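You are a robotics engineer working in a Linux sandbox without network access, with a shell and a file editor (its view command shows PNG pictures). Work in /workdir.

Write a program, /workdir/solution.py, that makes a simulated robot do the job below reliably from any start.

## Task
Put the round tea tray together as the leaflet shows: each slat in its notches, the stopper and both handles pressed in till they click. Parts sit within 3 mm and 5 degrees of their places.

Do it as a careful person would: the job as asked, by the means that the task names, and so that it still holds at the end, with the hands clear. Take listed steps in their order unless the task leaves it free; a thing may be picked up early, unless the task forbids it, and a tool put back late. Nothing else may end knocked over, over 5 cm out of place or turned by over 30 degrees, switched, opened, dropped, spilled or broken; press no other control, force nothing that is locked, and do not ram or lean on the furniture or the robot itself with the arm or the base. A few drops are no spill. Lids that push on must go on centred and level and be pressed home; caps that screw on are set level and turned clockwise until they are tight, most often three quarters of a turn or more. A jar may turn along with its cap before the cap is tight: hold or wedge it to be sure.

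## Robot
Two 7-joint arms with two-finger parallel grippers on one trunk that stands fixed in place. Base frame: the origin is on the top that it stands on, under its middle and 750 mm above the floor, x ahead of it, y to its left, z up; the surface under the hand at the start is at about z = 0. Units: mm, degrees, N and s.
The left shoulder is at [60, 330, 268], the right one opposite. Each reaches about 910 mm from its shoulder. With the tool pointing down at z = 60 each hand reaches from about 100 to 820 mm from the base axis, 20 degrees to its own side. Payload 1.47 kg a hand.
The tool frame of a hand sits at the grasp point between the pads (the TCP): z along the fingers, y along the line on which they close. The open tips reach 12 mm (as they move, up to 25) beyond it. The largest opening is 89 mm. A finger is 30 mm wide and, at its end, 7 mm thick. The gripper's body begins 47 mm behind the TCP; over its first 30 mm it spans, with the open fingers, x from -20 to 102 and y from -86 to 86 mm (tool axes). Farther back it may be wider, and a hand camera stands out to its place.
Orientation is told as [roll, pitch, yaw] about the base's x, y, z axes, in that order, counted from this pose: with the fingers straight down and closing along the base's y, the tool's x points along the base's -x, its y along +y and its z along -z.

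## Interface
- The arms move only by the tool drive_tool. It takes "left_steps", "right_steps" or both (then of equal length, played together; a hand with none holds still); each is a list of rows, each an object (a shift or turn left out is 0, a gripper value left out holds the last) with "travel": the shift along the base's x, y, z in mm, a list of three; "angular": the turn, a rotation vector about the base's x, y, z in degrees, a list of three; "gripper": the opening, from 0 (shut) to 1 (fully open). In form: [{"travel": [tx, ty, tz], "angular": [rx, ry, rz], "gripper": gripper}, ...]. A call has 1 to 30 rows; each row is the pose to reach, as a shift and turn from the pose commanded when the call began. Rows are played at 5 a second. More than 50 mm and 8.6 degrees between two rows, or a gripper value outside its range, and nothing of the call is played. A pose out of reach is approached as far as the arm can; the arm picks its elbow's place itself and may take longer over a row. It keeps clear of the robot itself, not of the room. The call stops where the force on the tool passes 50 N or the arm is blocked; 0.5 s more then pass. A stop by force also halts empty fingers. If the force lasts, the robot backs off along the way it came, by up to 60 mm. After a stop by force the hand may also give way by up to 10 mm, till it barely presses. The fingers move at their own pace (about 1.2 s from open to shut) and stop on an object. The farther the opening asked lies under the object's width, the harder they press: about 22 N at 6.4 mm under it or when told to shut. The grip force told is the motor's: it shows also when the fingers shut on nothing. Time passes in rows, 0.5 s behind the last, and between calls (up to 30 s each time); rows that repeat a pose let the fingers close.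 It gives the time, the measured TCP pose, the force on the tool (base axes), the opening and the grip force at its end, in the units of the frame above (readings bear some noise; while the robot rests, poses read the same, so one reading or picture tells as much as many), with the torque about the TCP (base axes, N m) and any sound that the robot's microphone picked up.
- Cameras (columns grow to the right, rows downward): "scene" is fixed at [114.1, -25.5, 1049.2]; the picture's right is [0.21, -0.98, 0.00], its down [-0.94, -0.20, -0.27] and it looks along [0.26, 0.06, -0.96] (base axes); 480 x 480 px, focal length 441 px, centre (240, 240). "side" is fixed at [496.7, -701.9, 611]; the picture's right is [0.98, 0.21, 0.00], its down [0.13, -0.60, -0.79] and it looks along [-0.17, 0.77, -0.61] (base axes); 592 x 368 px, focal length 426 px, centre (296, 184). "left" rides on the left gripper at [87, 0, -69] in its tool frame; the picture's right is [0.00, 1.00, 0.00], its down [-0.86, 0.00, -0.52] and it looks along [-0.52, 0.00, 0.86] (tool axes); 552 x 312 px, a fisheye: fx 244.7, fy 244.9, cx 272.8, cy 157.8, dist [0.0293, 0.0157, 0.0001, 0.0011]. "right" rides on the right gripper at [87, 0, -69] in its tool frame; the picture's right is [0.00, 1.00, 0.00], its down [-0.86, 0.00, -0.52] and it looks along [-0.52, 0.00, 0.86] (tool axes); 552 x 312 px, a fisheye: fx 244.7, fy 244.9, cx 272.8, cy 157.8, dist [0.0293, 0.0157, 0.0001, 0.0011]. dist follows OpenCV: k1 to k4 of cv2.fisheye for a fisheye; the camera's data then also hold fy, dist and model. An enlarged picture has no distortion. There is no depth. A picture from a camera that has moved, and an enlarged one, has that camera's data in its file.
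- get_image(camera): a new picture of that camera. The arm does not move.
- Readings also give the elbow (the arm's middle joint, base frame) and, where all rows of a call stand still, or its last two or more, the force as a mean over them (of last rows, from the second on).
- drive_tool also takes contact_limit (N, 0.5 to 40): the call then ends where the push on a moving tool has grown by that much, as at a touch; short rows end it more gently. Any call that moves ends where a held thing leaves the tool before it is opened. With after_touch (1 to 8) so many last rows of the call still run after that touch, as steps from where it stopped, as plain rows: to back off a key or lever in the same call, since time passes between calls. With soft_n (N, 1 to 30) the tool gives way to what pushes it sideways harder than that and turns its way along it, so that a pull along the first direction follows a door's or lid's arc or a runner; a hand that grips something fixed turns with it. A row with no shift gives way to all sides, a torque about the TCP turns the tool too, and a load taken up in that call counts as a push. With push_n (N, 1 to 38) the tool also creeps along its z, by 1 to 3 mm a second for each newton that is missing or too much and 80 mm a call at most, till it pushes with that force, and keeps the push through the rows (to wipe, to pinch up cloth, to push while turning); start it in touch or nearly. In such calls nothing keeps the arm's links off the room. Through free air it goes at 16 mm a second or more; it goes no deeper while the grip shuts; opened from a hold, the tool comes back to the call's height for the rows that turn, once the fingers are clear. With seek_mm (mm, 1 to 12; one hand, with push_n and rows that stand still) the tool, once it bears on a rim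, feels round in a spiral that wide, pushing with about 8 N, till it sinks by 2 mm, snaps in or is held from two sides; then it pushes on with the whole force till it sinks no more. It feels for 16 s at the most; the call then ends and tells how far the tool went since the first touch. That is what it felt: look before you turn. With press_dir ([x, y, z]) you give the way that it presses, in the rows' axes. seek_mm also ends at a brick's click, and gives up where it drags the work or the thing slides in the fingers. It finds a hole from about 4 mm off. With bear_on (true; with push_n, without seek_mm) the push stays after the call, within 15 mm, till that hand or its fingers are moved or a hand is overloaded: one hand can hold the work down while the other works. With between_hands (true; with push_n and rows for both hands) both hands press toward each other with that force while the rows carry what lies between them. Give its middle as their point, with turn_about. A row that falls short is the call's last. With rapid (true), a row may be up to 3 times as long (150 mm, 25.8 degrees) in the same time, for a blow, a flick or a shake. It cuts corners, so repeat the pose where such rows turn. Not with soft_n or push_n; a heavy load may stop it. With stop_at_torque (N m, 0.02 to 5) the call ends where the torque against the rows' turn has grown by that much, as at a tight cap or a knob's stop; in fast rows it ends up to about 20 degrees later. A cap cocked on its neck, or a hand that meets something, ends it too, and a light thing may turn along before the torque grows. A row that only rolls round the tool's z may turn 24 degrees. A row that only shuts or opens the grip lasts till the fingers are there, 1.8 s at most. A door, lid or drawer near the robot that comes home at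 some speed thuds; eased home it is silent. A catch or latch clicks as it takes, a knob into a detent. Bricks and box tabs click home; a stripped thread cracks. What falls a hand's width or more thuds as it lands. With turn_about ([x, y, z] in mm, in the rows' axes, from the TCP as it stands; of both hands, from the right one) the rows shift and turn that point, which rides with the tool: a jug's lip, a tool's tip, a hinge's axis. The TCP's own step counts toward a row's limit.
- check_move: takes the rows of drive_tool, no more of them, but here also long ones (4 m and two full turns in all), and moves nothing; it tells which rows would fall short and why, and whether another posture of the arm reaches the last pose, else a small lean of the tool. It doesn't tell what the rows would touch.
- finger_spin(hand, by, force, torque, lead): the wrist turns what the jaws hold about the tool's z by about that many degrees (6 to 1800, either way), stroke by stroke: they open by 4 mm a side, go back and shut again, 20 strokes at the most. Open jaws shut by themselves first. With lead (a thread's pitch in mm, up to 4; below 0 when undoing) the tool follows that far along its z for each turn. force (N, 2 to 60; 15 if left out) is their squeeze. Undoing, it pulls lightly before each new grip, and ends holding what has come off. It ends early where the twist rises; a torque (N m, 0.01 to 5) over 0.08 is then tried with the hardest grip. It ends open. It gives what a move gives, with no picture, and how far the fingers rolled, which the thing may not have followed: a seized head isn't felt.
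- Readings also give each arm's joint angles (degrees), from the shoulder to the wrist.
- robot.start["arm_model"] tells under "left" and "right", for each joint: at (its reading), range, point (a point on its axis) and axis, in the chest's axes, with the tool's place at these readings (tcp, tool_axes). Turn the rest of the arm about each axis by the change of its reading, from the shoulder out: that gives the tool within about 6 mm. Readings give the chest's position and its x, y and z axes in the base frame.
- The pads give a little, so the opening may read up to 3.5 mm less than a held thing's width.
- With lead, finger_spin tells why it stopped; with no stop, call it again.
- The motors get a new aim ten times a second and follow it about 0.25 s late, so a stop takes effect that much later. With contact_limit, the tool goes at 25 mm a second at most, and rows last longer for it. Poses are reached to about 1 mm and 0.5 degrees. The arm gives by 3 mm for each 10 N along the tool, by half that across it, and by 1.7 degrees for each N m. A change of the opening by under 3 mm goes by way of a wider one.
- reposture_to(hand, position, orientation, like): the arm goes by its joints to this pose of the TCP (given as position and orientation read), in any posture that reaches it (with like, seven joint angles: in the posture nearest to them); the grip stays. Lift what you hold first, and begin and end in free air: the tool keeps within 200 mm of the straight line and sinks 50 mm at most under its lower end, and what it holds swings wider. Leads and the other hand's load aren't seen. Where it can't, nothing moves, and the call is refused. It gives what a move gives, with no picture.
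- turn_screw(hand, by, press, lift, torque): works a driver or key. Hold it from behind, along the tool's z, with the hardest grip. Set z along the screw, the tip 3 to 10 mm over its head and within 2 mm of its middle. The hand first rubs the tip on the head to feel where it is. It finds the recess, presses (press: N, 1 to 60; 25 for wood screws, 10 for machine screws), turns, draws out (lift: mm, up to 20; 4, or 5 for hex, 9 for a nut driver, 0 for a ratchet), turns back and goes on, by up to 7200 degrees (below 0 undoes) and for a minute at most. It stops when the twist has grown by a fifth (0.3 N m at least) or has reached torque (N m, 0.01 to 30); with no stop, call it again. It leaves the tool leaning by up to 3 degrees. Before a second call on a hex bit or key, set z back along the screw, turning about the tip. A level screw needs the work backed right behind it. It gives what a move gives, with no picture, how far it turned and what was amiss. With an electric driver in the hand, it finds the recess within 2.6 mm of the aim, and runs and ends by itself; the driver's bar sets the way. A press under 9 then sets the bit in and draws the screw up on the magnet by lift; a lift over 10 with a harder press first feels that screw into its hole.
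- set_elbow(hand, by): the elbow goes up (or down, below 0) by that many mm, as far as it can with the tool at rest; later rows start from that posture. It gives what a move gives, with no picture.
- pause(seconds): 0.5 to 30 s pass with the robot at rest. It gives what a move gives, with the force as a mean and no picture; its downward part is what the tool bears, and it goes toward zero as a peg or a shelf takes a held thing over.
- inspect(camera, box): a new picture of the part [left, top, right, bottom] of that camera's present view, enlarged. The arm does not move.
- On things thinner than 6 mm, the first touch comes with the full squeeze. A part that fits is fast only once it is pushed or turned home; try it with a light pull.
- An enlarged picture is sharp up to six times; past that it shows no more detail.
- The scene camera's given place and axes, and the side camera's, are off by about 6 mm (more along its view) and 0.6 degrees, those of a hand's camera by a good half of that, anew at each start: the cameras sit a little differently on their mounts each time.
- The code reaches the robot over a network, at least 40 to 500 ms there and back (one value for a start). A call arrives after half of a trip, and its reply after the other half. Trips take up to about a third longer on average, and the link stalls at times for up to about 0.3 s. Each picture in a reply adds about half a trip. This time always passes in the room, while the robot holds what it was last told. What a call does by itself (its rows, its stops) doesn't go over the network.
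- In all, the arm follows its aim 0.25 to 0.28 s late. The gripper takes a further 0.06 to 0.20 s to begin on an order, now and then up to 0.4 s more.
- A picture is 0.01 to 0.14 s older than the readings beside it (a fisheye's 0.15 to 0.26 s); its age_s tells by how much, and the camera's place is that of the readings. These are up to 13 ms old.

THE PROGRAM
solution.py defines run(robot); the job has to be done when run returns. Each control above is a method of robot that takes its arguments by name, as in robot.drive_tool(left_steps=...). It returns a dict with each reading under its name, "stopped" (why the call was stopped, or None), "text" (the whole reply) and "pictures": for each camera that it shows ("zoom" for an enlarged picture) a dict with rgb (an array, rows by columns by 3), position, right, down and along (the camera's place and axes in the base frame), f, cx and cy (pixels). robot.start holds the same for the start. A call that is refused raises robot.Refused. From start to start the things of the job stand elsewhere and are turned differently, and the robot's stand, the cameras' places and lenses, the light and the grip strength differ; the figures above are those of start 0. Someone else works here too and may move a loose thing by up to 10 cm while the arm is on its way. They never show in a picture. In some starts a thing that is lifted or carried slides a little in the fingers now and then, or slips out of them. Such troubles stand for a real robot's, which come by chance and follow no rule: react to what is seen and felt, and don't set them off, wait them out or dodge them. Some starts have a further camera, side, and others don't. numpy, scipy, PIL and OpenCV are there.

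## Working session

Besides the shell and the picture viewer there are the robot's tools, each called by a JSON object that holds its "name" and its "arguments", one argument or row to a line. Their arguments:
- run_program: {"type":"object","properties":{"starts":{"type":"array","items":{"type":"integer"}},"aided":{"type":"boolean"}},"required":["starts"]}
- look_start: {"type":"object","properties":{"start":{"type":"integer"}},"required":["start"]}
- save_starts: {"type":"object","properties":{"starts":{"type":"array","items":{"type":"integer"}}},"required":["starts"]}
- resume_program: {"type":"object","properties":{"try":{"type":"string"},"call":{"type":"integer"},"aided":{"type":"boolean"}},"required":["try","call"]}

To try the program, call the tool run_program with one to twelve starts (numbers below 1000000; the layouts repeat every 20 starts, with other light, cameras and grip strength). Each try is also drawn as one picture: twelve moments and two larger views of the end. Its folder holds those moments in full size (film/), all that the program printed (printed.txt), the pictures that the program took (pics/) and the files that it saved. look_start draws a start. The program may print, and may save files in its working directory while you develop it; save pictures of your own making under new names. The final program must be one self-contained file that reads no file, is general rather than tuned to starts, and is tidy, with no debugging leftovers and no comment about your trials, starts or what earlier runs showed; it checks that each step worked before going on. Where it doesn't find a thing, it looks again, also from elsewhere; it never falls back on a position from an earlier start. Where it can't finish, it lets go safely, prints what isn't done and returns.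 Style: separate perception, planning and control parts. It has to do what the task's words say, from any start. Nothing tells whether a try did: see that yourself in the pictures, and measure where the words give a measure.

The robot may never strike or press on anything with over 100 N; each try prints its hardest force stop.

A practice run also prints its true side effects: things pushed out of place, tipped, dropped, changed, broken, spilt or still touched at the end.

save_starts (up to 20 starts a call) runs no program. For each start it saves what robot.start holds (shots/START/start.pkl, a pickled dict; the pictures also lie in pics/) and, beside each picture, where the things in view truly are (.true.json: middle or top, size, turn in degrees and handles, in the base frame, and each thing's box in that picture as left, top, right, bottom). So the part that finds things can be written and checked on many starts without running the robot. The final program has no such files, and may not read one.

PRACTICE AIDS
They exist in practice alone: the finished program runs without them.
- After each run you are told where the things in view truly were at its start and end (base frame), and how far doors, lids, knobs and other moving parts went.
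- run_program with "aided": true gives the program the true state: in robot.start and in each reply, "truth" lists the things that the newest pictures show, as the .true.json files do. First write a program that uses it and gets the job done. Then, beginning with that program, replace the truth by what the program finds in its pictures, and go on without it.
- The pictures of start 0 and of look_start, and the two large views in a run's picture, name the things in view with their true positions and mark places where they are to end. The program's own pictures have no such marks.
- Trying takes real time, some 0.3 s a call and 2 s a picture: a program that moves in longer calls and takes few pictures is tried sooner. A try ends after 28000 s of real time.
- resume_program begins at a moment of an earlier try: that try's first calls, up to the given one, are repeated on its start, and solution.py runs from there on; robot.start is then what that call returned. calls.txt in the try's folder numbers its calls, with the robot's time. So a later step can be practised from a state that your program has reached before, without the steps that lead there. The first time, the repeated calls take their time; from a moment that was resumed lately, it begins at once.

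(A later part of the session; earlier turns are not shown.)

{"name": "run_program", "arguments": {
  "starts": [781,783,785,787,788,789,791,793,794,795,796,797]
}}

```text
start 781: the program ran to its end; ended at 845 s after 549 calls; force stops 4, the hardest at 50 N; side effects: kettle was pushed out of place; kettle key was pressed out of turn; picture: runs/037_start781/film.png
truly, at the start (base frame, mm): longest dark slat middle [317.0, 230.0, 20.0], turned 0.0 degrees; long pale slat middle [439.0, 324.0, 7.0], turned 1.0 degrees; long pale slat middle [317.0, 288.0, 20.0], turned 0.0 degrees; short dark slat middle [317.0, 201.0, 20.0], turned 0.0 degrees; short dark slat middle [319.0, 164.0, 20.0], turned 7.0 degrees; short pale slat middle [276.0, 383.0, 17.0], turned -15.0 degrees; short pale slat middle [553.0, 203.0, 7.0], turned 70.0 degrees; notched bearer middle [416.0, -227.0, 12.0], turned 90.0 degrees; notched bearer middle [302.0, -206.0, 20.0], turned 0.0 degrees; brass handle middle [342.0, -248.0, 31.0], turned -90.0 degrees; brass handle middle [195.0, -355.0, 22.0], turned -132.0 degrees; red drain stopper middle [167.0, -210.0, 9.0], turned 61.0 degrees; kettle lid middle [508.0, -176.0, 207.0], turned to 80.0 degrees (shut 0.0, open 80.0); kettle lid button middle [506.0, -199.0, 148.0], slid to -0.0 (shut 0.0, open 3.0); electric kettle middle [512.0, -143.0, 74.0], turned -96.0 degrees; stoneware cup middle [468.0, -13.0, 35.0], turned 111.0 degrees
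truly, at the end (base frame, mm): longest dark slat middle [300.0, -2.0, 35.0], turned -90.0 degrees; long pale slat middle [278.0, 0.0, 35.0], turned -90.0 degrees; long pale slat middle [323.0, -1.0, 35.0], turned -90.0 degrees; short dark slat middle [347.0, -1.0, 35.0], turned -90.0 degrees; short dark slat middle [255.0, 0.0, 35.0], turned -90.0 degrees; short pale slat middle [232.0, 0.0, 35.0], turned -90.0 degrees; short pale slat middle [369.0, 0.0, 35.0], turned -90.0 degrees; notched bearer middle [301.0, -26.0, 22.0], turned 180.0 degrees; notched bearer middle [301.0, 26.0, 22.0], turned 0.0 degrees; brass handle middle [301.0, -106.0, 55.0], turned -89.0 degrees; brass handle middle [302.0, 106.0, 55.0], turned -90.0 degrees; red drain stopper middle [302.0, 0.0, 15.0], turned -44.0 degrees; kettle lid middle [489.0, -192.0, 207.0], turned to 80.0 degrees (shut 0.0, open 80.0); kettle lid button middle [471.0, -208.0, 148.0], slid to -0.0 (shut 0.0, open 3.0); mobile phone middle [293.0, 407.0, 5.0], turned -78.0 degrees; bearer board middle [302.0, -233.0, 9.0], turned -90.0 degrees
truly, parts that move: kettle lid turns from 0 (shut) to 80 (open) degrees: 80 at the start, 80 to 80 on the way, 80 at the end; kettle lid button slides from 0 (shut) to 3 (open) mm: -0 at the start, -0 to 1.4 on the way, -0 at the end; kettle switch turns from 0 (shut) to 14 (open) degrees: 0 at the start, 0 to 0 on the way, 0 at the end; earbud case lid turns from 0 (shut) to 100 (open) degrees: -0 at the start, -0 to -0 on the way, -0 at the end
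bearer: it lay too close to something to be gripped
bearer: it met something above its place
bearer: the fingers met something on the way down
bearer: the fingers met something on the way down
The tray is put together.
leant: 0 calls 549 real 1352 cpu 73

start 783: the program ran to its end; ended at 686 s after 443 calls; force stops 0; side effects: none; picture: runs/037_start783/film.png
truly, at the start (base frame, mm): longest dark slat middle [484.0, 262.0, 7.0], turned 87.0 degrees; long pale slat middle [267.0, 172.0, 20.0], turned 0.0 degrees; long pale slat middle [226.0, 319.0, 13.0], turned 13.0 degrees; short dark slat middle [267.0, 201.0, 20.0], turned 0.0 degrees; short dark slat middle [267.0, 259.0, 20.0], turned 0.0 degrees; short pale slat middle [417.0, 191.0, 18.0], turned -148.0 degrees; short pale slat middle [403.0, 296.0, 15.0], turned 179.0 degrees; notched bearer middle [258.0, -164.0, 20.0], turned 1.0 degrees; notched bearer middle [259.0, -200.0, 20.0], turned 1.0 degrees; brass handle middle [300.0, -241.0, 31.0], turned -89.0 degrees; brass handle middle [318.0, -272.0, 30.0], turned -87.0 degrees; red drain stopper middle [151.0, -248.0, 11.0], turned -159.0 degrees; kettle lid middle [456.0, -172.0, 207.0], turned to 80.0 degrees (shut 0.0, open 80.0); kettle lid button middle [452.0, -195.0, 148.0], slid to -0.0 (shut 0.0, open 3.0); electric kettle middle [461.0, -140.0, 74.0], turned -99.0 degrees; stoneware cup middle [418.0, -13.0, 35.0], turned 111.0 degrees
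truly, at the end (base frame, mm): longest dark slat middle [253.0, 0.0, 35.0], turned 91.0 degrees; long pale slat middle [277.0, -1.0, 35.0], turned -90.0 degrees; long pale slat middle [230.0, 0.0, 35.0], turned -90.0 degrees; short dark slat middle [208.0, -1.0, 35.0], turned -90.0 degrees; short dark slat middle [299.0, 0.0, 35.0], turned -90.0 degrees; short pale slat middle [323.0, 0.0, 35.0], turned 90.0 degrees; short pale slat middle [184.0, 0.0, 35.0], turned 91.0 degrees; notched bearer middle [253.0, -27.0, 22.0], turned 0.0 degrees; notched bearer middle [253.0, 25.0, 22.0], turned 0.0 degrees; brass handle middle [252.0, -106.0, 55.0], turned -90.0 degrees; brass handle middle [252.0, 106.0, 55.0], turned -90.0 degrees; red drain stopper middle [252.0, 0.0, 15.0], turned 75.0 degrees; kettle lid middle [456.0, -172.0, 207.0], turned to 80.0 degrees (shut 0.0, open 80.0); kettle lid button middle [452.0, -195.0, 148.0], slid to -0.0 (shut 0.0, open 3.0); mobile phone middle [263.0, 380.0, 5.0], turned -85.0 degrees; earbud case lid middle [382.0, 446.0, 20.0], turned to -0.0 degrees (shut 0.0, open 100.0)
truly, parts that move: kettle lid turns from 0 (shut) to 80 (open) degrees: 80 at the start, 80 to 80 on the way, 80 at the end; kettle lid button slides from 0 (shut) to 3 (open) mm: -0 at the start, -0 to -0 on the way, -0 at the end; earbud case lid turns from 0 (shut) to 100 (open) degrees: -0 at the start, -0 to -0 on the way, -0 at the end; kettle switch turns from 0 (shut) to 14 (open) degrees: 0 at the start, 0 to 0 on the way, 0 at the end
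stopper: it cannot be fitted from this grip
The tray is put together.
leant: 0 calls 442 real 1145 cpu 50

start 785: the program ran to its end; ended at 884 s after 560 calls; force stops 0; side effects: none; picture: runs/037_start785/film.png
truly, at the start (base frame, mm): longest dark slat middle [267.0, 280.0, 20.0], turned 0.0 degrees; long pale slat middle [267.0, 222.0, 20.0], turned 0.0 degrees; long pale slat middle [267.0, 338.0, 20.0], turned 0.0 degrees; short dark slat middle [267.0, 251.0, 20.0], turned 0.0 degrees; short dark slat middle [221.0, 438.0, 17.0], turned -30.0 degrees; short pale slat middle [388.0, 253.0, 20.0], turned -117.0 degrees; short pale slat middle [480.0, 236.0, 12.0], turned 118.0 degrees; notched bearer middle [230.0, -116.0, 20.0], turned 9.0 degrees; notched bearer middle [170.0, -177.0, 20.0], turned -172.0 degrees; brass handle middle [225.0, -260.0, 10.0], turned -39.0 degrees; brass handle middle [181.0, -311.0, 22.0], turned 39.0 degrees; red drain stopper middle [323.0, -281.0, 11.0], turned -53.0 degrees; kettle lid middle [456.0, -122.0, 207.0], turned to 80.0 degrees (shut 0.0, open 80.0); kettle lid button middle [452.0, -145.0, 148.0], slid to -0.0 (shut 0.0, open 3.0); electric kettle middle [461.0, -90.0, 74.0], turned -99.0 degrees; stoneware cup middle [419.0, 37.0, 35.0], turned 111.0 degrees
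truly, at the end (base frame, mm): longest dark slat middle [250.0, 48.0, 35.0], turned -90.0 degrees; long pale slat middle [273.0, 48.0, 35.0], turned -90.0 degrees; long pale slat middle [227.0, 48.0, 35.0], turned -90.0 degrees; short dark slat middle [297.0, 47.0, 35.0], turned -90.0 degrees; short dark slat middle [204.0, 47.0, 35.0], turned -90.0 degrees; short pale slat middle [320.0, 47.0, 35.0], turned 90.0 degrees; short pale slat middle [181.0, 47.0, 35.0], turned 90.0 degrees; notched bearer middle [250.0, 73.0, 22.0], turned 0.0 degrees; notched bearer middle [250.0, 21.0, 22.0], turned -180.0 degrees; brass handle middle [251.0, 153.0, 55.0], turned -90.0 degrees; brass handle middle [251.0, -59.0, 55.0], turned 91.0 degrees; red drain stopper middle [251.0, 47.0, 15.0], turned 154.0 degrees; kettle lid middle [456.0, -122.0, 207.0], turned to 80.0 degrees (shut 0.0, open 80.0); kettle lid button middle [452.0, -145.0, 148.0], slid to -0.0 (shut 0.0, open 3.0); slat board middle [312.0, 280.0, 7.0], turned -90.0 degrees; cleaning cloth middle [345.0, -411.0, 5.0]
truly, parts that move: kettle lid turns from 0 (shut) to 80 (open) degrees: 80 at the start, 80 to 80 on the way, 80 at the end; kettle lid button slides from 0 (shut) to 3 (open) mm: -0 at the start, -0 to -0 on the way, -0 at the end; kettle switch turns from 0 (shut) to 14 (open) degrees: 0 at the start, 0 to 0 on the way, 0 at the end; earbud case lid turns from 0 (shut) to 100 (open) degrees: -0 at the start, -0 to -0 on the way, -0 at the end
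bearer: it did not go in
bearer: it did not go in
bearer: it did not go in
The tray is put together.
leant: 0 calls 560 real 1524 cpu 50

start 787: the program ran to its end; ended at 933 s after 480 calls; force stops 0; side effects: none; picture: runs/037_start787/film.png
truly, at the start (base frame, mm): longest dark slat middle [317.0, 330.0, 20.0], turned 0.0 degrees; long pale slat middle [183.0, 312.0, 7.0], turned -97.0 degrees; long pale slat middle [317.0, 388.0, 20.0], turned 0.0 degrees; short dark slat middle [210.0, 448.0, 7.0], turned -2.0 degrees; short dark slat middle [317.0, 359.0, 20.0], turned 0.0 degrees; short pale slat middle [494.0, 362.0, 19.0], turned -157.0 degrees; short pale slat middle [519.0, 300.0, 15.0], turned -172.0 degrees; notched bearer middle [250.0, -41.0, 12.0], turned -1.0 degrees; notched bearer middle [317.0, -118.0, 20.0], turned 4.0 degrees; brass handle middle [222.0, -205.0, 9.0], turned -148.0 degrees; brass handle middle [391.0, -194.0, 30.0], turned 97.0 degrees; red drain stopper middle [305.0, -194.0, 19.0], turned -53.0 degrees; kettle lid middle [506.0, -72.0, 207.0], turned to 80.0 degrees (shut 0.0, open 80.0); kettle lid button middle [502.0, -95.0, 148.0], slid to -0.0 (shut 0.0, open 3.0); electric kettle middle [511.0, -40.0, 74.0], turned -99.0 degrees; stoneware cup middle [469.0, 87.0, 35.0], turned 111.0 degrees
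truly, at the end (base frame, mm): longest dark slat middle [302.0, 100.0, 35.0], turned -90.0 degrees; long pale slat middle [326.0, 100.0, 35.0], turned 90.0 degrees; long pale slat middle [280.0, 100.0, 35.0], turned -90.0 degrees; short dark slat middle [349.0, 99.0, 35.0], turned 90.0 degrees; short dark slat middle [257.0, 100.0, 35.0], turned -90.0 degrees; short pale slat middle [234.0, 100.0, 35.0], turned 90.0 degrees; short pale slat middle [372.0, 98.0, 35.0], turned 89.0 degrees; notched bearer middle [303.0, 73.0, 22.0], turned 0.0 degrees; notched bearer middle [303.0, 126.0, 22.0], turned 0.0 degrees; brass handle middle [302.0, 206.0, 55.0], turned -90.0 degrees; brass handle middle [301.0, -6.0, 55.0], turned 91.0 degrees; red drain stopper middle [302.0, 100.0, 15.0], turned -23.0 degrees; slat board middle [362.0, 330.0, 7.0], turned -90.0 degrees; cleaning cloth middle [395.0, -361.0, 5.0]; kettle lid middle [506.0, -72.0, 207.0], turned to 80.0 degrees (shut 0.0, open 80.0); kettle lid button middle [502.0, -95.0, 148.0], slid to -0.0 (shut 0.0, open 3.0)
truly, parts that move: kettle lid turns from 0 (shut) to 80 (open) degrees: 80 at the start, 80 to 80 on the way, 80 at the end; kettle lid button slides from 0 (shut) to 3 (open) mm: -0 at the start, -0 to -0 on the way, -0 at the end; kettle switch turns from 0 (shut) to 14 (open) degrees: 0 at the start, 0 to 0 on the way, 0 at the end; earbud case lid turns from 0 (shut) to 100 (open) degrees: -0 at the start, -0 to -0 on the way, -0 at the end
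The tray is put together.
leant: 0 calls 480 real 1415 cpu 54

start 788: the program ran to its end; ended at 850 s after 478 calls; force stops 0; side effects: none; picture: runs/037_start788/film.png
truly, at the start (base frame, mm): longest dark slat middle [317.0, 230.0, 20.0], turned 0.0 degrees; long pale slat middle [317.0, 172.0, 20.0], turned 0.0 degrees; long pale slat middle [317.0, 288.0, 20.0], turned 0.0 degrees; short dark slat middle [317.0, 201.0, 20.0], turned 0.0 degrees; short dark slat middle [317.0, 259.0, 20.0], turned 0.0 degrees; short pale slat middle [466.0, 326.0, 7.0], turned 176.0 degrees; short pale slat middle [290.0, 412.0, 17.0], turned 83.0 degrees; notched bearer middle [312.0, -164.0, 20.0], turned 0.0 degrees; notched bearer middle [312.0, -200.0, 20.0], turned 0.0 degrees; brass handle middle [223.0, -242.0, 11.0], turned 37.0 degrees; brass handle middle [501.0, -306.0, 22.0], turned -98.0 degrees; red drain stopper middle [389.0, -341.0, 11.0], turned 6.0 degrees; kettle lid middle [506.0, -172.0, 207.0], turned to 80.0 degrees (shut 0.0, open 80.0); kettle lid button middle [502.0, -195.0, 148.0], slid to -0.0 (shut 0.0, open 3.0); electric kettle middle [511.0, -140.0, 74.0], turned -99.0 degrees; stoneware cup middle [469.0, -13.0, 35.0], turned 111.0 degrees
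truly, at the end (base frame, mm): longest dark slat middle [300.0, 1.0, 35.0], turned -89.0 degrees; long pale slat middle [278.0, -1.0, 35.0], turned -89.0 degrees; long pale slat middle [323.0, 0.0, 35.0], turned -89.0 degrees; short dark slat middle [254.0, 1.0, 35.0], turned -89.0 degrees; short dark slat middle [346.0, 1.0, 35.0], turned -89.0 degrees; short pale slat middle [369.0, 0.0, 35.0], turned 91.0 degrees; short pale slat middle [232.0, 1.0, 35.0], turned -89.0 degrees; notched bearer middle [300.0, 26.0, 22.0], turned 0.0 degrees; notched bearer middle [301.0, -25.0, 22.0], turned 0.0 degrees; brass handle middle [301.0, -106.0, 55.0], turned 90.0 degrees; brass handle middle [301.0, 106.0, 55.0], turned -90.0 degrees; red drain stopper middle [301.0, 0.0, 15.0], turned 114.0 degrees; kettle lid middle [506.0, -172.0, 207.0], turned to 80.0 degrees (shut 0.0, open 80.0); kettle lid button middle [502.0, -195.0, 148.0], slid to -0.0 (shut 0.0, open 3.0); mobile phone middle [295.0, 417.0, 5.0], turned -108.0 degrees; bearer board middle [312.0, -226.0, 9.0], turned -90.0 degrees
truly, parts that move: kettle lid turns from 0 (shut) to 80 (open) degrees: 80 at the start, 80 to 80 on the way, 80 at the end; kettle lid button slides from 0 (shut) to 3 (open) mm: -0 at the start, -0 to -0 on the way, -0 at the end; earbud case lid turns from 0 (shut) to 100 (open) degrees: -0 at the start, -0 to -0 on the way, -0 at the end; kettle switch turns from 0 (shut) to 14 (open) degrees: 0 at the start, 0 to 0 on the way, 0 at the end
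short pale slat: it met something above its place
The tray is put together.
leant: 0 calls 478 real 1337 cpu 48

start 789: the program ran to its end; ended at 1339 s after 793 calls; force stops 0; side effects: none; picture: runs/037_start789/film.png
truly, at the start (base frame, mm): longest dark slat middle [316.0, 185.0, 20.0], turned -1.0 degrees; long pale slat middle [315.0, 127.0, 20.0], turned -1.0 degrees; long pale slat middle [229.0, 290.0, 19.0], turned 141.0 degrees; short dark slat middle [316.0, 156.0, 20.0], turned -1.0 degrees; short dark slat middle [316.0, 214.0, 20.0], turned -1.0 degrees; short pale slat middle [343.0, 373.0, 13.0], turned 11.0 degrees; short pale slat middle [566.0, 171.0, 7.0], turned 123.0 degrees; notched bearer middle [287.0, -301.0, 20.0], turned 94.0 degrees; notched bearer middle [201.0, -345.0, 12.0], turned -77.0 degrees; brass handle middle [389.0, -327.0, 30.0], turned -170.0 degrees; brass handle middle [512.0, -332.0, 22.0], turned 5.0 degrees; red drain stopper middle [385.0, -256.0, 19.0], turned 6.0 degrees; kettle lid middle [506.0, -222.0, 207.0], turned to 80.0 degrees (shut 0.0, open 80.0); kettle lid button middle [502.0, -245.0, 148.0], slid to -0.0 (shut 0.0, open 3.0); electric kettle middle [511.0, -190.0, 74.0], turned -99.0 degrees; slat board middle [361.0, 184.0, 7.0], turned -91.0 degrees
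truly, at the end (base frame, mm): longest dark slat middle [303.0, -51.0, 35.0], turned -90.0 degrees; long pale slat middle [280.0, -51.0, 35.0], turned -90.0 degrees; long pale slat middle [326.0, -51.0, 35.0], turned 90.0 degrees; short dark slat middle [257.0, -51.0, 35.0], turned -90.0 degrees; short dark slat middle [349.0, -50.0, 35.0], turned -90.0 degrees; short pale slat middle [372.0, -50.0, 35.0], turned -90.0 degrees; short pale slat middle [234.0, -51.0, 35.0], turned -90.0 degrees; notched bearer middle [303.0, -77.0, 22.0], turned 0.0 degrees; notched bearer middle [303.0, -25.0, 22.0], turned 180.0 degrees; brass handle middle [302.0, -156.0, 55.0], turned -90.0 degrees; brass handle middle [302.0, 56.0, 55.0], turned -90.0 degrees; red drain stopper middle [302.0, -50.0, 15.0], turned -66.0 degrees; kettle lid middle [506.0, -222.0, 207.0], turned to 80.0 degrees (shut 0.0, open 80.0); kettle lid button middle [502.0, -245.0, 148.0], slid to -0.0 (shut 0.0, open 3.0); mobile phone middle [229.0, 364.0, 5.0], turned -71.0 degrees; earbud case lid middle [432.0, 396.0, 20.0], turned to -0.0 degrees (shut 0.0, open 100.0)
truly, parts that move: kettle lid turns from 0 (shut) to 80 (open) degrees: 80 at the start, 80 to 80 on the way, 80 at the end; kettle lid button slides from 0 (shut) to 3 (open) mm: -0 at the start, -0 to -0 on the way, -0 at the end; kettle switch turns from 0 (shut) to 14 (open) degrees: 0 at the start, 0 to 0 on the way, 0 at the end; earbud case lid turns from 0 (shut) to 100 (open) degrees: -0 at the start, -0 to -0 on the way, -0 at the end
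short pale slat: the fingers did not close on it as they should
handle: it slipped out of the fingers
handle: the fingers did not close on it as they should
handle: the fingers did not close on it as they should
handle: the fingers did not close on it as they should
handle: the fingers did not close on it as they should
handle: the fingers did not close on it as they should
handle: the fingers did not close on it as they should
handle: it lay too close to something to be gripped
handle: the fingers did not close on it as they should
handle: the fingers did not close on it as they should
handle: the fingers did not close on it as they should
handle: the fingers did not close on it as they should
handle: the fingers did not close on it as they should
handle: it lay too close to something to be gripped
handle: the fingers met something on the way down
The tray is put together.
leant: 0 calls 793 real 2030 cpu 114

start 791: the program ran to its end; ended at 982 s after 528 calls; force stops 0; side effects: none; picture: runs/037_start791/film.png
truly, at the start (base frame, mm): longest dark slat middle [304.0, 240.0, 20.0], turned -2.0 degrees; long pale slat middle [302.0, 182.0, 20.0], turned -2.0 degrees; long pale slat middle [232.0, 361.0, 17.0], turned 51.0 degrees; short dark slat middle [422.0, 321.0, 13.0], turned 167.0 degrees; short dark slat middle [323.0, 341.0, 17.0], turned -84.0 degrees; short pale slat middle [434.0, 235.0, 20.0], turned -92.0 degrees; short pale slat middle [497.0, 205.0, 15.0], turned -157.0 degrees; notched bearer middle [283.0, -167.0, 20.0], turned -4.0 degrees; notched bearer middle [281.0, -203.0, 20.0], turned -4.0 degrees; brass handle middle [220.0, -391.0, 22.0], turned 80.0 degrees; brass handle middle [450.0, -260.0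, 22.0], turned 81.0 degrees; red drain stopper middle [334.0, -342.0, 9.0], turned 1.0 degrees; kettle lid middle [506.0, -172.0, 207.0], turned to 80.0 degrees (shut 0.0, open 80.0); kettle lid button middle [502.0, -195.0, 148.0], slid to -0.0 (shut 0.0, open 3.0); electric kettle middle [511.0, -140.0, 74.0], turned -99.0 degrees; stoneware cup middle [469.0, -13.0, 35.0], turned 111.0 degrees
truly, at the end (base frame, mm): longest dark slat middle [298.0, -4.0, 35.0], turned -90.0 degrees; long pale slat middle [322.0, -3.0, 35.0], turned -90.0 degrees; long pale slat middle [276.0, -4.0, 35.0], turned -90.0 degrees; short dark slat middle [344.0, -3.0, 35.0], turned 90.0 degrees; short dark slat middle [253.0, -4.0, 35.0], turned -89.0 degrees; short pale slat middle [368.0, -1.0, 35.0], turned -90.0 degrees; short pale slat middle [230.0, -4.0, 35.0], turned 90.0 degrees; notched bearer middle [299.0, -29.0, 22.0], turned 1.0 degrees; notched bearer middle [299.0, 23.0, 22.0], turned 1.0 degrees; brass handle middle [298.0, 103.0, 55.0], turned 92.0 degrees; brass handle middle [302.0, -109.0, 55.0], turned 92.0 degrees; red drain stopper middle [300.0, -3.0, 15.0], turned -9.0 degrees; kettle lid middle [506.0, -172.0, 207.0], turned to 80.0 degrees (shut 0.0, open 80.0); kettle lid button middle [502.0, -195.0, 148.0], slid to -0.0 (shut 0.0, open 3.0); mobile phone middle [305.0, 389.0, 5.0], turned -86.0 degrees; slat board middle [349.0, 238.0, 7.0], turned -92.0 degrees
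truly, parts that move: kettle lid turns from 0 (shut) to 80 (open) degrees: 80 at the start, 80 to 80 on the way, 80 at the end; kettle lid button slides from 0 (shut) to 3 (open) mm: -0 at the start, -0 to -0 on the way, -0 at the end; earbud case lid turns from 0 (shut) to 100 (open) degrees: -0 at the start, -0 to -0 on the way, -0 at the end; kettle switch turns from 0 (shut) to 14 (open) degrees: 0 at the start, 0 to 0 on the way, 0 at the end
bearer: it did not go in
bearer: it did not go in
bearer: it did not go in
The tray is put together.
leant: 0 calls 528 real 1507 cpu 48

start 793: the program ran to its end; ended at 801 s after 514 calls; force stops 0; side effects: none; picture: runs/037_start793/film.png
truly, at the start (base frame, mm): longest dark slat middle [162.0, 182.0, 15.0], turned 179.0 degrees; long pale slat middle [267.0, 122.0, 20.0], turned 0.0 degrees; long pale slat middle [327.0, 299.0, 7.0], turned -176.0 degrees; short dark slat middle [248.0, 368.0, 17.0], turned 22.0 degrees; short dark slat middle [267.0, 209.0, 20.0], turned 0.0 degrees; short pale slat middle [485.0, 183.0, 7.0], turned 103.0 degrees; short pale slat middle [364.0, 178.0, 15.0], turned -95.0 degrees; notched bearer middle [213.0, -186.0, 9.0], turned -14.0 degrees; notched bearer middle [160.0, -412.0, 17.0], turned 86.0 degrees; brass handle middle [422.0, -335.0, 22.0], turned 9.0 degrees; brass handle middle [328.0, -359.0, 27.0], turned 37.0 degrees; red drain stopper middle [285.0, -285.0, 19.0], turned 121.0 degrees; kettle lid middle [456.0, -222.0, 207.0], turned to 80.0 degrees (shut 0.0, open 80.0); kettle lid button middle [452.0, -245.0, 148.0], slid to -0.0 (shut 0.0, open 3.0); slat board middle [312.0, 180.0, 7.0], turned -90.0 degrees; stoneware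 cup middle [419.0, -63.0, 35.0], turned 111.0 degrees
truly, at the end (base frame, mm): longest dark slat middle [251.0, -50.0, 35.0], turned 89.0 degrees; long pale slat middle [228.0, -50.0, 35.0], turned -91.0 degrees; long pale slat middle [273.0, -51.0, 35.0], turned 89.0 degrees; short dark slat middle [205.0, -50.0, 35.0], turned -91.0 degrees; short dark slat middle [297.0, -51.0, 35.0], turned -91.0 degrees; short pale slat middle [320.0, -51.0, 35.0], turned 89.0 degrees; short pale slat middle [182.0, -49.0, 35.0], turned -91.0 degrees; notched bearer middle [250.0, -77.0, 22.0], turned 0.0 degrees; notched bearer middle [251.0, -24.0, 22.0], turned 180.0 degrees; brass handle middle [252.0, 56.0, 55.0], turned 91.0 degrees; brass handle middle [251.0, -156.0, 55.0], turned 91.0 degrees; red drain stopper middle [252.0, -50.0, 15.0], turned -179.0 degrees; kettle lid middle [456.0, -222.0, 207.0], turned to 80.0 degrees (shut 0.0, open 80.0); kettle lid button middle [452.0, -245.0, 148.0], slid to -0.0 (shut 0.0, open 3.0); earbud case lid middle [382.0, 396.0, 20.0], turned to -0.0 degrees (shut 0.0, open 100.0); bearer board middle [252.0, -282.0, 9.0], turned -90.0 degrees
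truly, parts that move: kettle lid turns from 0 (shut) to 80 (open) degrees: 80 at the start, 80 to 80 on the way, 80 at the end; kettle lid button slides from 0 (shut) to 3 (open) mm: -0 at the start, -0 to -0 on the way, -0 at the end; earbud case lid turns from 0 (shut) to 100 (open) degrees: -0 at the start, -0 to -0 on the way, -0 at the end; kettle switch turns from 0 (shut) to 14 (open) degrees: 0 at the start, 0 to 0 on the way, 0 at the end
bearer: it slipped out of the fingers
The tray is put together.
leant: 0 calls 514 real 1342 cpu 62

start 794: the program ran to its end; ended at 853 s after 552 calls; force stops 0; side effects: none; picture: runs/037_start794/film.png
truly, at the start (base frame, mm): longest dark slat middle [477.0, 283.0, 7.0], turned -91.0 degrees; long pale slat middle [267.0, 222.0, 20.0], turned 0.0 degrees; long pale slat middle [267.0, 338.0, 20.0], turned 0.0 degrees; short dark slat middle [267.0, 251.0, 20.0], turned 0.0 degrees; short dark slat middle [255.0, 398.0, 16.0], turned -29.0 degrees; short pale slat middle [397.0, 280.0, 20.0], turned -90.0 degrees; short pale slat middle [437.0, 280.0, 20.0], turned -90.0 degrees; notched bearer middle [267.0, -111.0, 21.0], turned 8.0 degrees; notched bearer middle [252.0, -156.0, 20.0], turned 0.0 degrees; brass handle middle [272.0, -271.0, 22.0], turned 97.0 degrees; brass handle middle [194.0, -254.0, 13.0], turned 110.0 degrees; red drain stopper middle [354.0, -244.0, 11.0], turned 71.0 degrees; kettle lid middle [456.0, -122.0, 207.0], turned to 80.0 degrees (shut 0.0, open 80.0); kettle lid button middle [452.0, -145.0, 148.0], slid to -0.0 (shut 0.0, open 3.0); electric kettle middle [461.0, -90.0, 74.0], turned -99.0 degrees; stoneware cup middle [518.0, 37.0, 35.0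], turned -23.0 degrees
truly, at the end (base frame, mm): longest dark slat middle [251.0, 50.0, 35.0], turned -90.0 degrees; long pale slat middle [228.0, 50.0, 35.0], turned -90.0 degrees; long pale slat middle [274.0, 49.0, 35.0], turned -90.0 degrees; short dark slat middle [297.0, 50.0, 35.0], turned -90.0 degrees; short dark slat middle [205.0, 50.0, 35.0], turned -90.0 degrees; short pale slat middle [320.0, 50.0, 35.0], turned -89.0 degrees; short pale slat middle [182.0, 51.0, 35.0], turned -90.0 degrees; notched bearer middle [251.0, 24.0, 22.0], turned 0.0 degrees; notched bearer middle [251.0, 76.0, 22.0], turned 0.0 degrees; brass handle middle [252.0, 155.0, 55.0], turned -91.0 degrees; brass handle middle [252.0, -57.0, 55.0], turned 90.0 degrees; red drain stopper middle [252.0, 49.0, 15.0], turned 15.0 degrees; kettle lid middle [456.0, -122.0, 207.0], turned to 80.0 degrees (shut 0.0, open 80.0); kettle lid button middle [452.0, -145.0, 148.0], slid to -0.0 (shut 0.0, open 3.0); slat board middle [312.0, 280.0, 7.0], turned -90.0 degrees; cleaning cloth middle [345.0, -411.0, 5.0]
truly, parts that move: kettle lid turns from 0 (shut) to 80 (open) degrees: 80 at the start, 80 to 80 on the way, 80 at the end; kettle lid button slides from 0 (shut) to 3 (open) mm: -0 at the start, -0 to -0 on the way, -0 at the end; kettle switch turns from 0 (shut) to 14 (open) degrees: 0 at the start, 0 to 0 on the way, 0 at the end; earbud case lid turns from 0 (shut) to 100 (open) degrees: -0 at the start, -0 to -0 on the way, -0 at the end
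The tray is put together.
leant: 0 calls 552 real 1407 cpu 64

start 795: the program ran to its end; ended at 837 s after 527 calls; force stops 0; side effects: none; picture: runs/037_start795/film.png
truly, at the start (base frame, mm): longest dark slat middle [317.0, 180.0, 20.0], turned 0.0 degrees; long pale slat middle [248.0, 111.0, 18.0], turned 21.0 degrees; long pale slat middle [221.0, 290.0, 13.0], turned 124.0 degrees; short dark slat middle [375.0, 301.0, 18.0], turned -107.0 degrees; short dark slat middle [317.0, 209.0, 20.0], turned 0.0 degrees; short pale slat middle [548.0, 184.0, 7.0], turned 93.0 degrees; short pale slat middle [446.0, 268.0, 14.0], turned 115.0 degrees; notched bearer middle [296.0, -203.0, 20.0], turned -2.0 degrees; notched bearer middle [295.0, -239.0, 20.0], turned -2.0 degrees; brass handle middle [302.0, -279.0, 30.0], turned -73.0 degrees; brass handle middle [184.0, -275.0, 10.0], turned -180.0 degrees; red drain stopper middle [435.0, -321.0, 11.0], turned 117.0 degrees; kettle lid middle [506.0, -222.0, 207.0], turned to 80.0 degrees (shut 0.0, open 80.0); kettle lid button middle [502.0, -245.0, 148.0], slid to -0.0 (shut 0.0, open 3.0); earbud case lid middle [432.0, 396.0, 20.0], turned to -0.0 degrees (shut 0.0, open 100.0); stoneware cup middle [469.0, -63.0, 35.0], turned 111.0 degrees
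truly, at the end (base frame, mm): longest dark slat middle [303.0, -50.0, 35.0], turned -91.0 degrees; long pale slat middle [280.0, -50.0, 35.0], turned -91.0 degrees; long pale slat middle [325.0, -51.0, 35.0], turned 89.0 degrees; short dark slat middle [257.0, -51.0, 35.0], turned 90.0 degrees; short dark slat middle [348.0, -50.0, 35.0], turned -91.0 degrees; short pale slat middle [234.0, -50.0, 35.0], turned -91.0 degrees; short pale slat middle [372.0, -50.0, 35.0], turned 89.0 degrees; notched bearer middle [302.0, -77.0, 22.0], turned 0.0 degrees; notched bearer middle [303.0, -25.0, 22.0], turned 0.0 degrees; brass handle middle [302.0, 56.0, 55.0], turned -90.0 degrees; brass handle middle [301.0, -156.0, 55.0], turned -90.0 degrees; red drain stopper middle [302.0, -50.0, 15.0], turned 178.0 degrees; kettle lid middle [506.0, -222.0, 207.0], turned to 80.0 degrees (shut 0.0, open 80.0); kettle lid button middle [502.0, -245.0, 148.0], slid to -0.0 (shut 0.0, open 3.0); mobile phone middle [313.0, 329.0, 5.0], turned -84.0 degrees; bearer board middle [295.0, -265.0, 9.0], turned -92.0 degrees
truly, parts that move: kettle lid turns from 0 (shut) to 80 (open) degrees: 80 at the start, 80 to 80 on the way, 80 at the end; kettle lid button slides from 0 (shut) to 3 (open) mm: -0 at the start, -0 to -0 on the way, -0 at the end; earbud case lid turns from 0 (shut) to 100 (open) degrees: -0 at the start, -0 to -0 on the way, -0 at the end; kettle switch turns from 0 (shut) to 14 (open) degrees: 0 at the start, 0 to 0 on the way, 0 at the end
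short pale slat: the fingers did not close on it as they should
handle: it cannot be fitted from this grip
The tray is put together.
leant: 0 calls 527 real 1332 cpu 64

start 796: the program ran to its end; ended at 1003 s after 620 calls; force stops 0; side effects: none; picture: runs/037_start796/film.png
truly, at the start (base frame, mm): longest dark slat middle [442.0, 249.0, 15.0], turned -10.0 degrees; long pale slat middle [221.0, 227.0, 20.0], turned -11.0 degrees; long pale slat middle [242.0, 403.0, 17.0], turned 110.0 degrees; short dark slat middle [234.0, 271.0, 20.0], turned 172.0 degrees; short dark slat middle [467.0, 207.0, 15.0], turned -177.0 degrees; short pale slat middle [354.0, 377.0, 17.0], turned -99.0 degrees; short pale slat middle [444.0, 320.0, 15.0], turned -42.0 degrees; notched bearer middle [274.0, -160.0, 20.0], turned 6.0 degrees; notched bearer middle [278.0, -196.0, 20.0], turned 6.0 degrees; brass handle middle [360.0, -291.0, 16.0], turned 96.0 degrees; brass handle middle [455.0, -291.0, 22.0], turned -15.0 degrees; red drain stopper middle [301.0, -345.0, 11.0], turned -5.0 degrees; kettle lid middle [506.0, -172.0, 207.0], turned to 80.0 degrees (shut 0.0, open 80.0); bottle cap middle [700.0, 473.0, 174.0], turned -52.0 degrees; kettle lid button middle [502.0, -195.0, 148.0], slid to -0.0 (shut 0.0, open 3.0); earbud case lid middle [432.0, 446.0, 20.0], turned to -0.0 degrees (shut 0.0, open 100.0)
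truly, at the end (base frame, mm): longest dark slat middle [303.0, -2.0, 35.0], turned -89.0 degrees; long pale slat middle [326.0, -2.0, 35.0], turned -90.0 degrees; long pale slat middle [280.0, -2.0, 35.0], turned 91.0 degrees; short dark slat middle [257.0, -3.0, 35.0], turned 90.0 degrees; short dark slat middle [349.0, -2.0, 35.0], turned 91.0 degrees; short pale slat middle [234.0, -4.0, 35.0], turned 91.0 degrees; short pale slat middle [372.0, -1.0, 35.0], turned -90.0 degrees; notched bearer middle [303.0, 24.0, 22.0], turned 1.0 degrees; notched bearer middle [303.0, -29.0, 22.0], turned -180.0 degrees; brass handle middle [302.0, -108.0, 55.0], turned 90.0 degrees; brass handle middle [301.0, 104.0, 55.0], turned 90.0 degrees; red drain stopper middle [301.0, -2.0, 15.0], turned 56.0 degrees; kettle lid middle [506.0, -172.0, 207.0], turned to 80.0 degrees (shut 0.0, open 80.0); kettle lid button middle [502.0, -195.0, 148.0], slid to -0.0 (shut 0.0, open 3.0); slat board middle [321.0, 263.0, 7.0], turned -98.0 degrees; mobile phone middle [292.0, 417.0, 5.0], turned -91.0 degrees
truly, parts that move: kettle lid turns from 0 (shut) to 80 (open) degrees: 80 at the start, 80 to 80 on the way, 80 at the end; kettle lid button slides from 0 (shut) to 3 (open) mm: -0 at the start, -0 to -0 on the way, -0 at the end; earbud case lid turns from 0 (shut) to 100 (open) degrees: -0 at the start, -0 to -0 on the way, -0 at the end; kettle switch turns from 0 (shut) to 14 (open) degrees: 0 at the start, 0 to 0 on the way, 0 at the end
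bearer: it did not go in
bearer: it did not go in
bearer: it did not go in
handle: it was not made out in the fingers
The tray is put together.
leant: 0 calls 620 real 1701 cpu 64

start 797: the program ran to its end; ended at 816 s after 455 calls; force stops 0; side effects: none; picture: runs/037_start797/film.png
truly, at the start (base frame, mm): longest dark slat middle [317.0, 180.0, 20.0], turned 0.0 degrees; long pale slat middle [265.0, 65.0, 7.0], turned -6.0 degrees; long pale slat middle [317.0, 238.0, 20.0], turned 0.0 degrees; short dark slat middle [543.0, 243.0, 7.0], turned -103.0 degrees; short dark slat middle [317.0, 209.0, 20.0], turned 0.0 degrees; short pale slat middle [379.0, 300.0, 12.0], turned 120.0 degrees; short pale slat middle [302.0, 300.0, 17.0], turned -71.0 degrees; notched bearer middle [302.0, -220.0, 20.0], turned 0.0 degrees; notched bearer middle [332.0, -194.0, 12.0], turned 177.0 degrees; brass handle middle [236.0, -291.0, 30.0], turned 88.0 degrees; brass handle middle [420.0, -337.0, 10.0], turned 124.0 degrees; red drain stopper middle [219.0, -408.0, 11.0], turned 79.0 degrees; kettle lid middle [506.0, -222.0, 207.0], turned to 80.0 degrees (shut 0.0, open 80.0); kettle lid button middle [502.0, -245.0, 148.0], slid to -0.0 (shut 0.0, open 3.0); earbud case lid middle [432.0, 396.0, 20.0], turned to -0.0 degrees (shut 0.0, open 100.0); earbud case middle [432.0, 396.0, 7.0], turned -66.0 degrees
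truly, at the end (base frame, mm): longest dark slat middle [301.0, -50.0, 35.0], turned -89.0 degrees; long pale slat middle [278.0, -51.0, 35.0], turned -89.0 degrees; long pale slat middle [323.0, -50.0, 35.0], turned -89.0 degrees; short dark slat middle [346.0, -50.0, 35.0], turned 91.0 degrees; short dark slat middle [255.0, -51.0, 35.0], turned -89.0 degrees; short pale slat middle [231.0, -50.0, 35.0], turned 91.0 degrees; short pale slat middle [369.0, -50.0, 35.0], turned -89.0 degrees; notched bearer middle [300.0, -24.0, 22.0], turned 0.0 degrees; notched bearer middle [301.0, -76.0, 22.0], turned -180.0 degrees; brass handle middle [302.0, -156.0, 55.0], turned 91.0 degrees; brass handle middle [301.0, 56.0, 55.0], turned 90.0 degrees; red drain stopper middle [302.0, -50.0, 15.0], turned -51.0 degrees; kettle lid middle [506.0, -222.0, 207.0], turned to 80.0 degrees (shut 0.0, open 80.0); kettle lid button middle [502.0, -245.0, 148.0], slid to -0.0 (shut 0.0, open 3.0); mobile phone middle [280.0, 332.0, 5.0], turned -89.0 degrees; bearer board middle [303.0, -282.0, 9.0], turned -89.0 degrees
truly, parts that move: kettle lid turns from 0 (shut) to 80 (open) degrees: 80 at the start, 80 to 80 on the way, 80 at the end; kettle lid button slides from 0 (shut) to 3 (open) mm: -0 at the start, -0 to -0 on the way, -0 at the end; earbud case lid turns from 0 (shut) to 100 (open) degrees: -0 at the start, -0 to -0 on the way, -0 at the end; kettle switch turns from 0 (shut) to 14 (open) degrees: 0 at the start, 0 to 0 on the way, 0 at the end
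The tray is put together.
leant: 0 calls 455 real 1252 cpu 50
```

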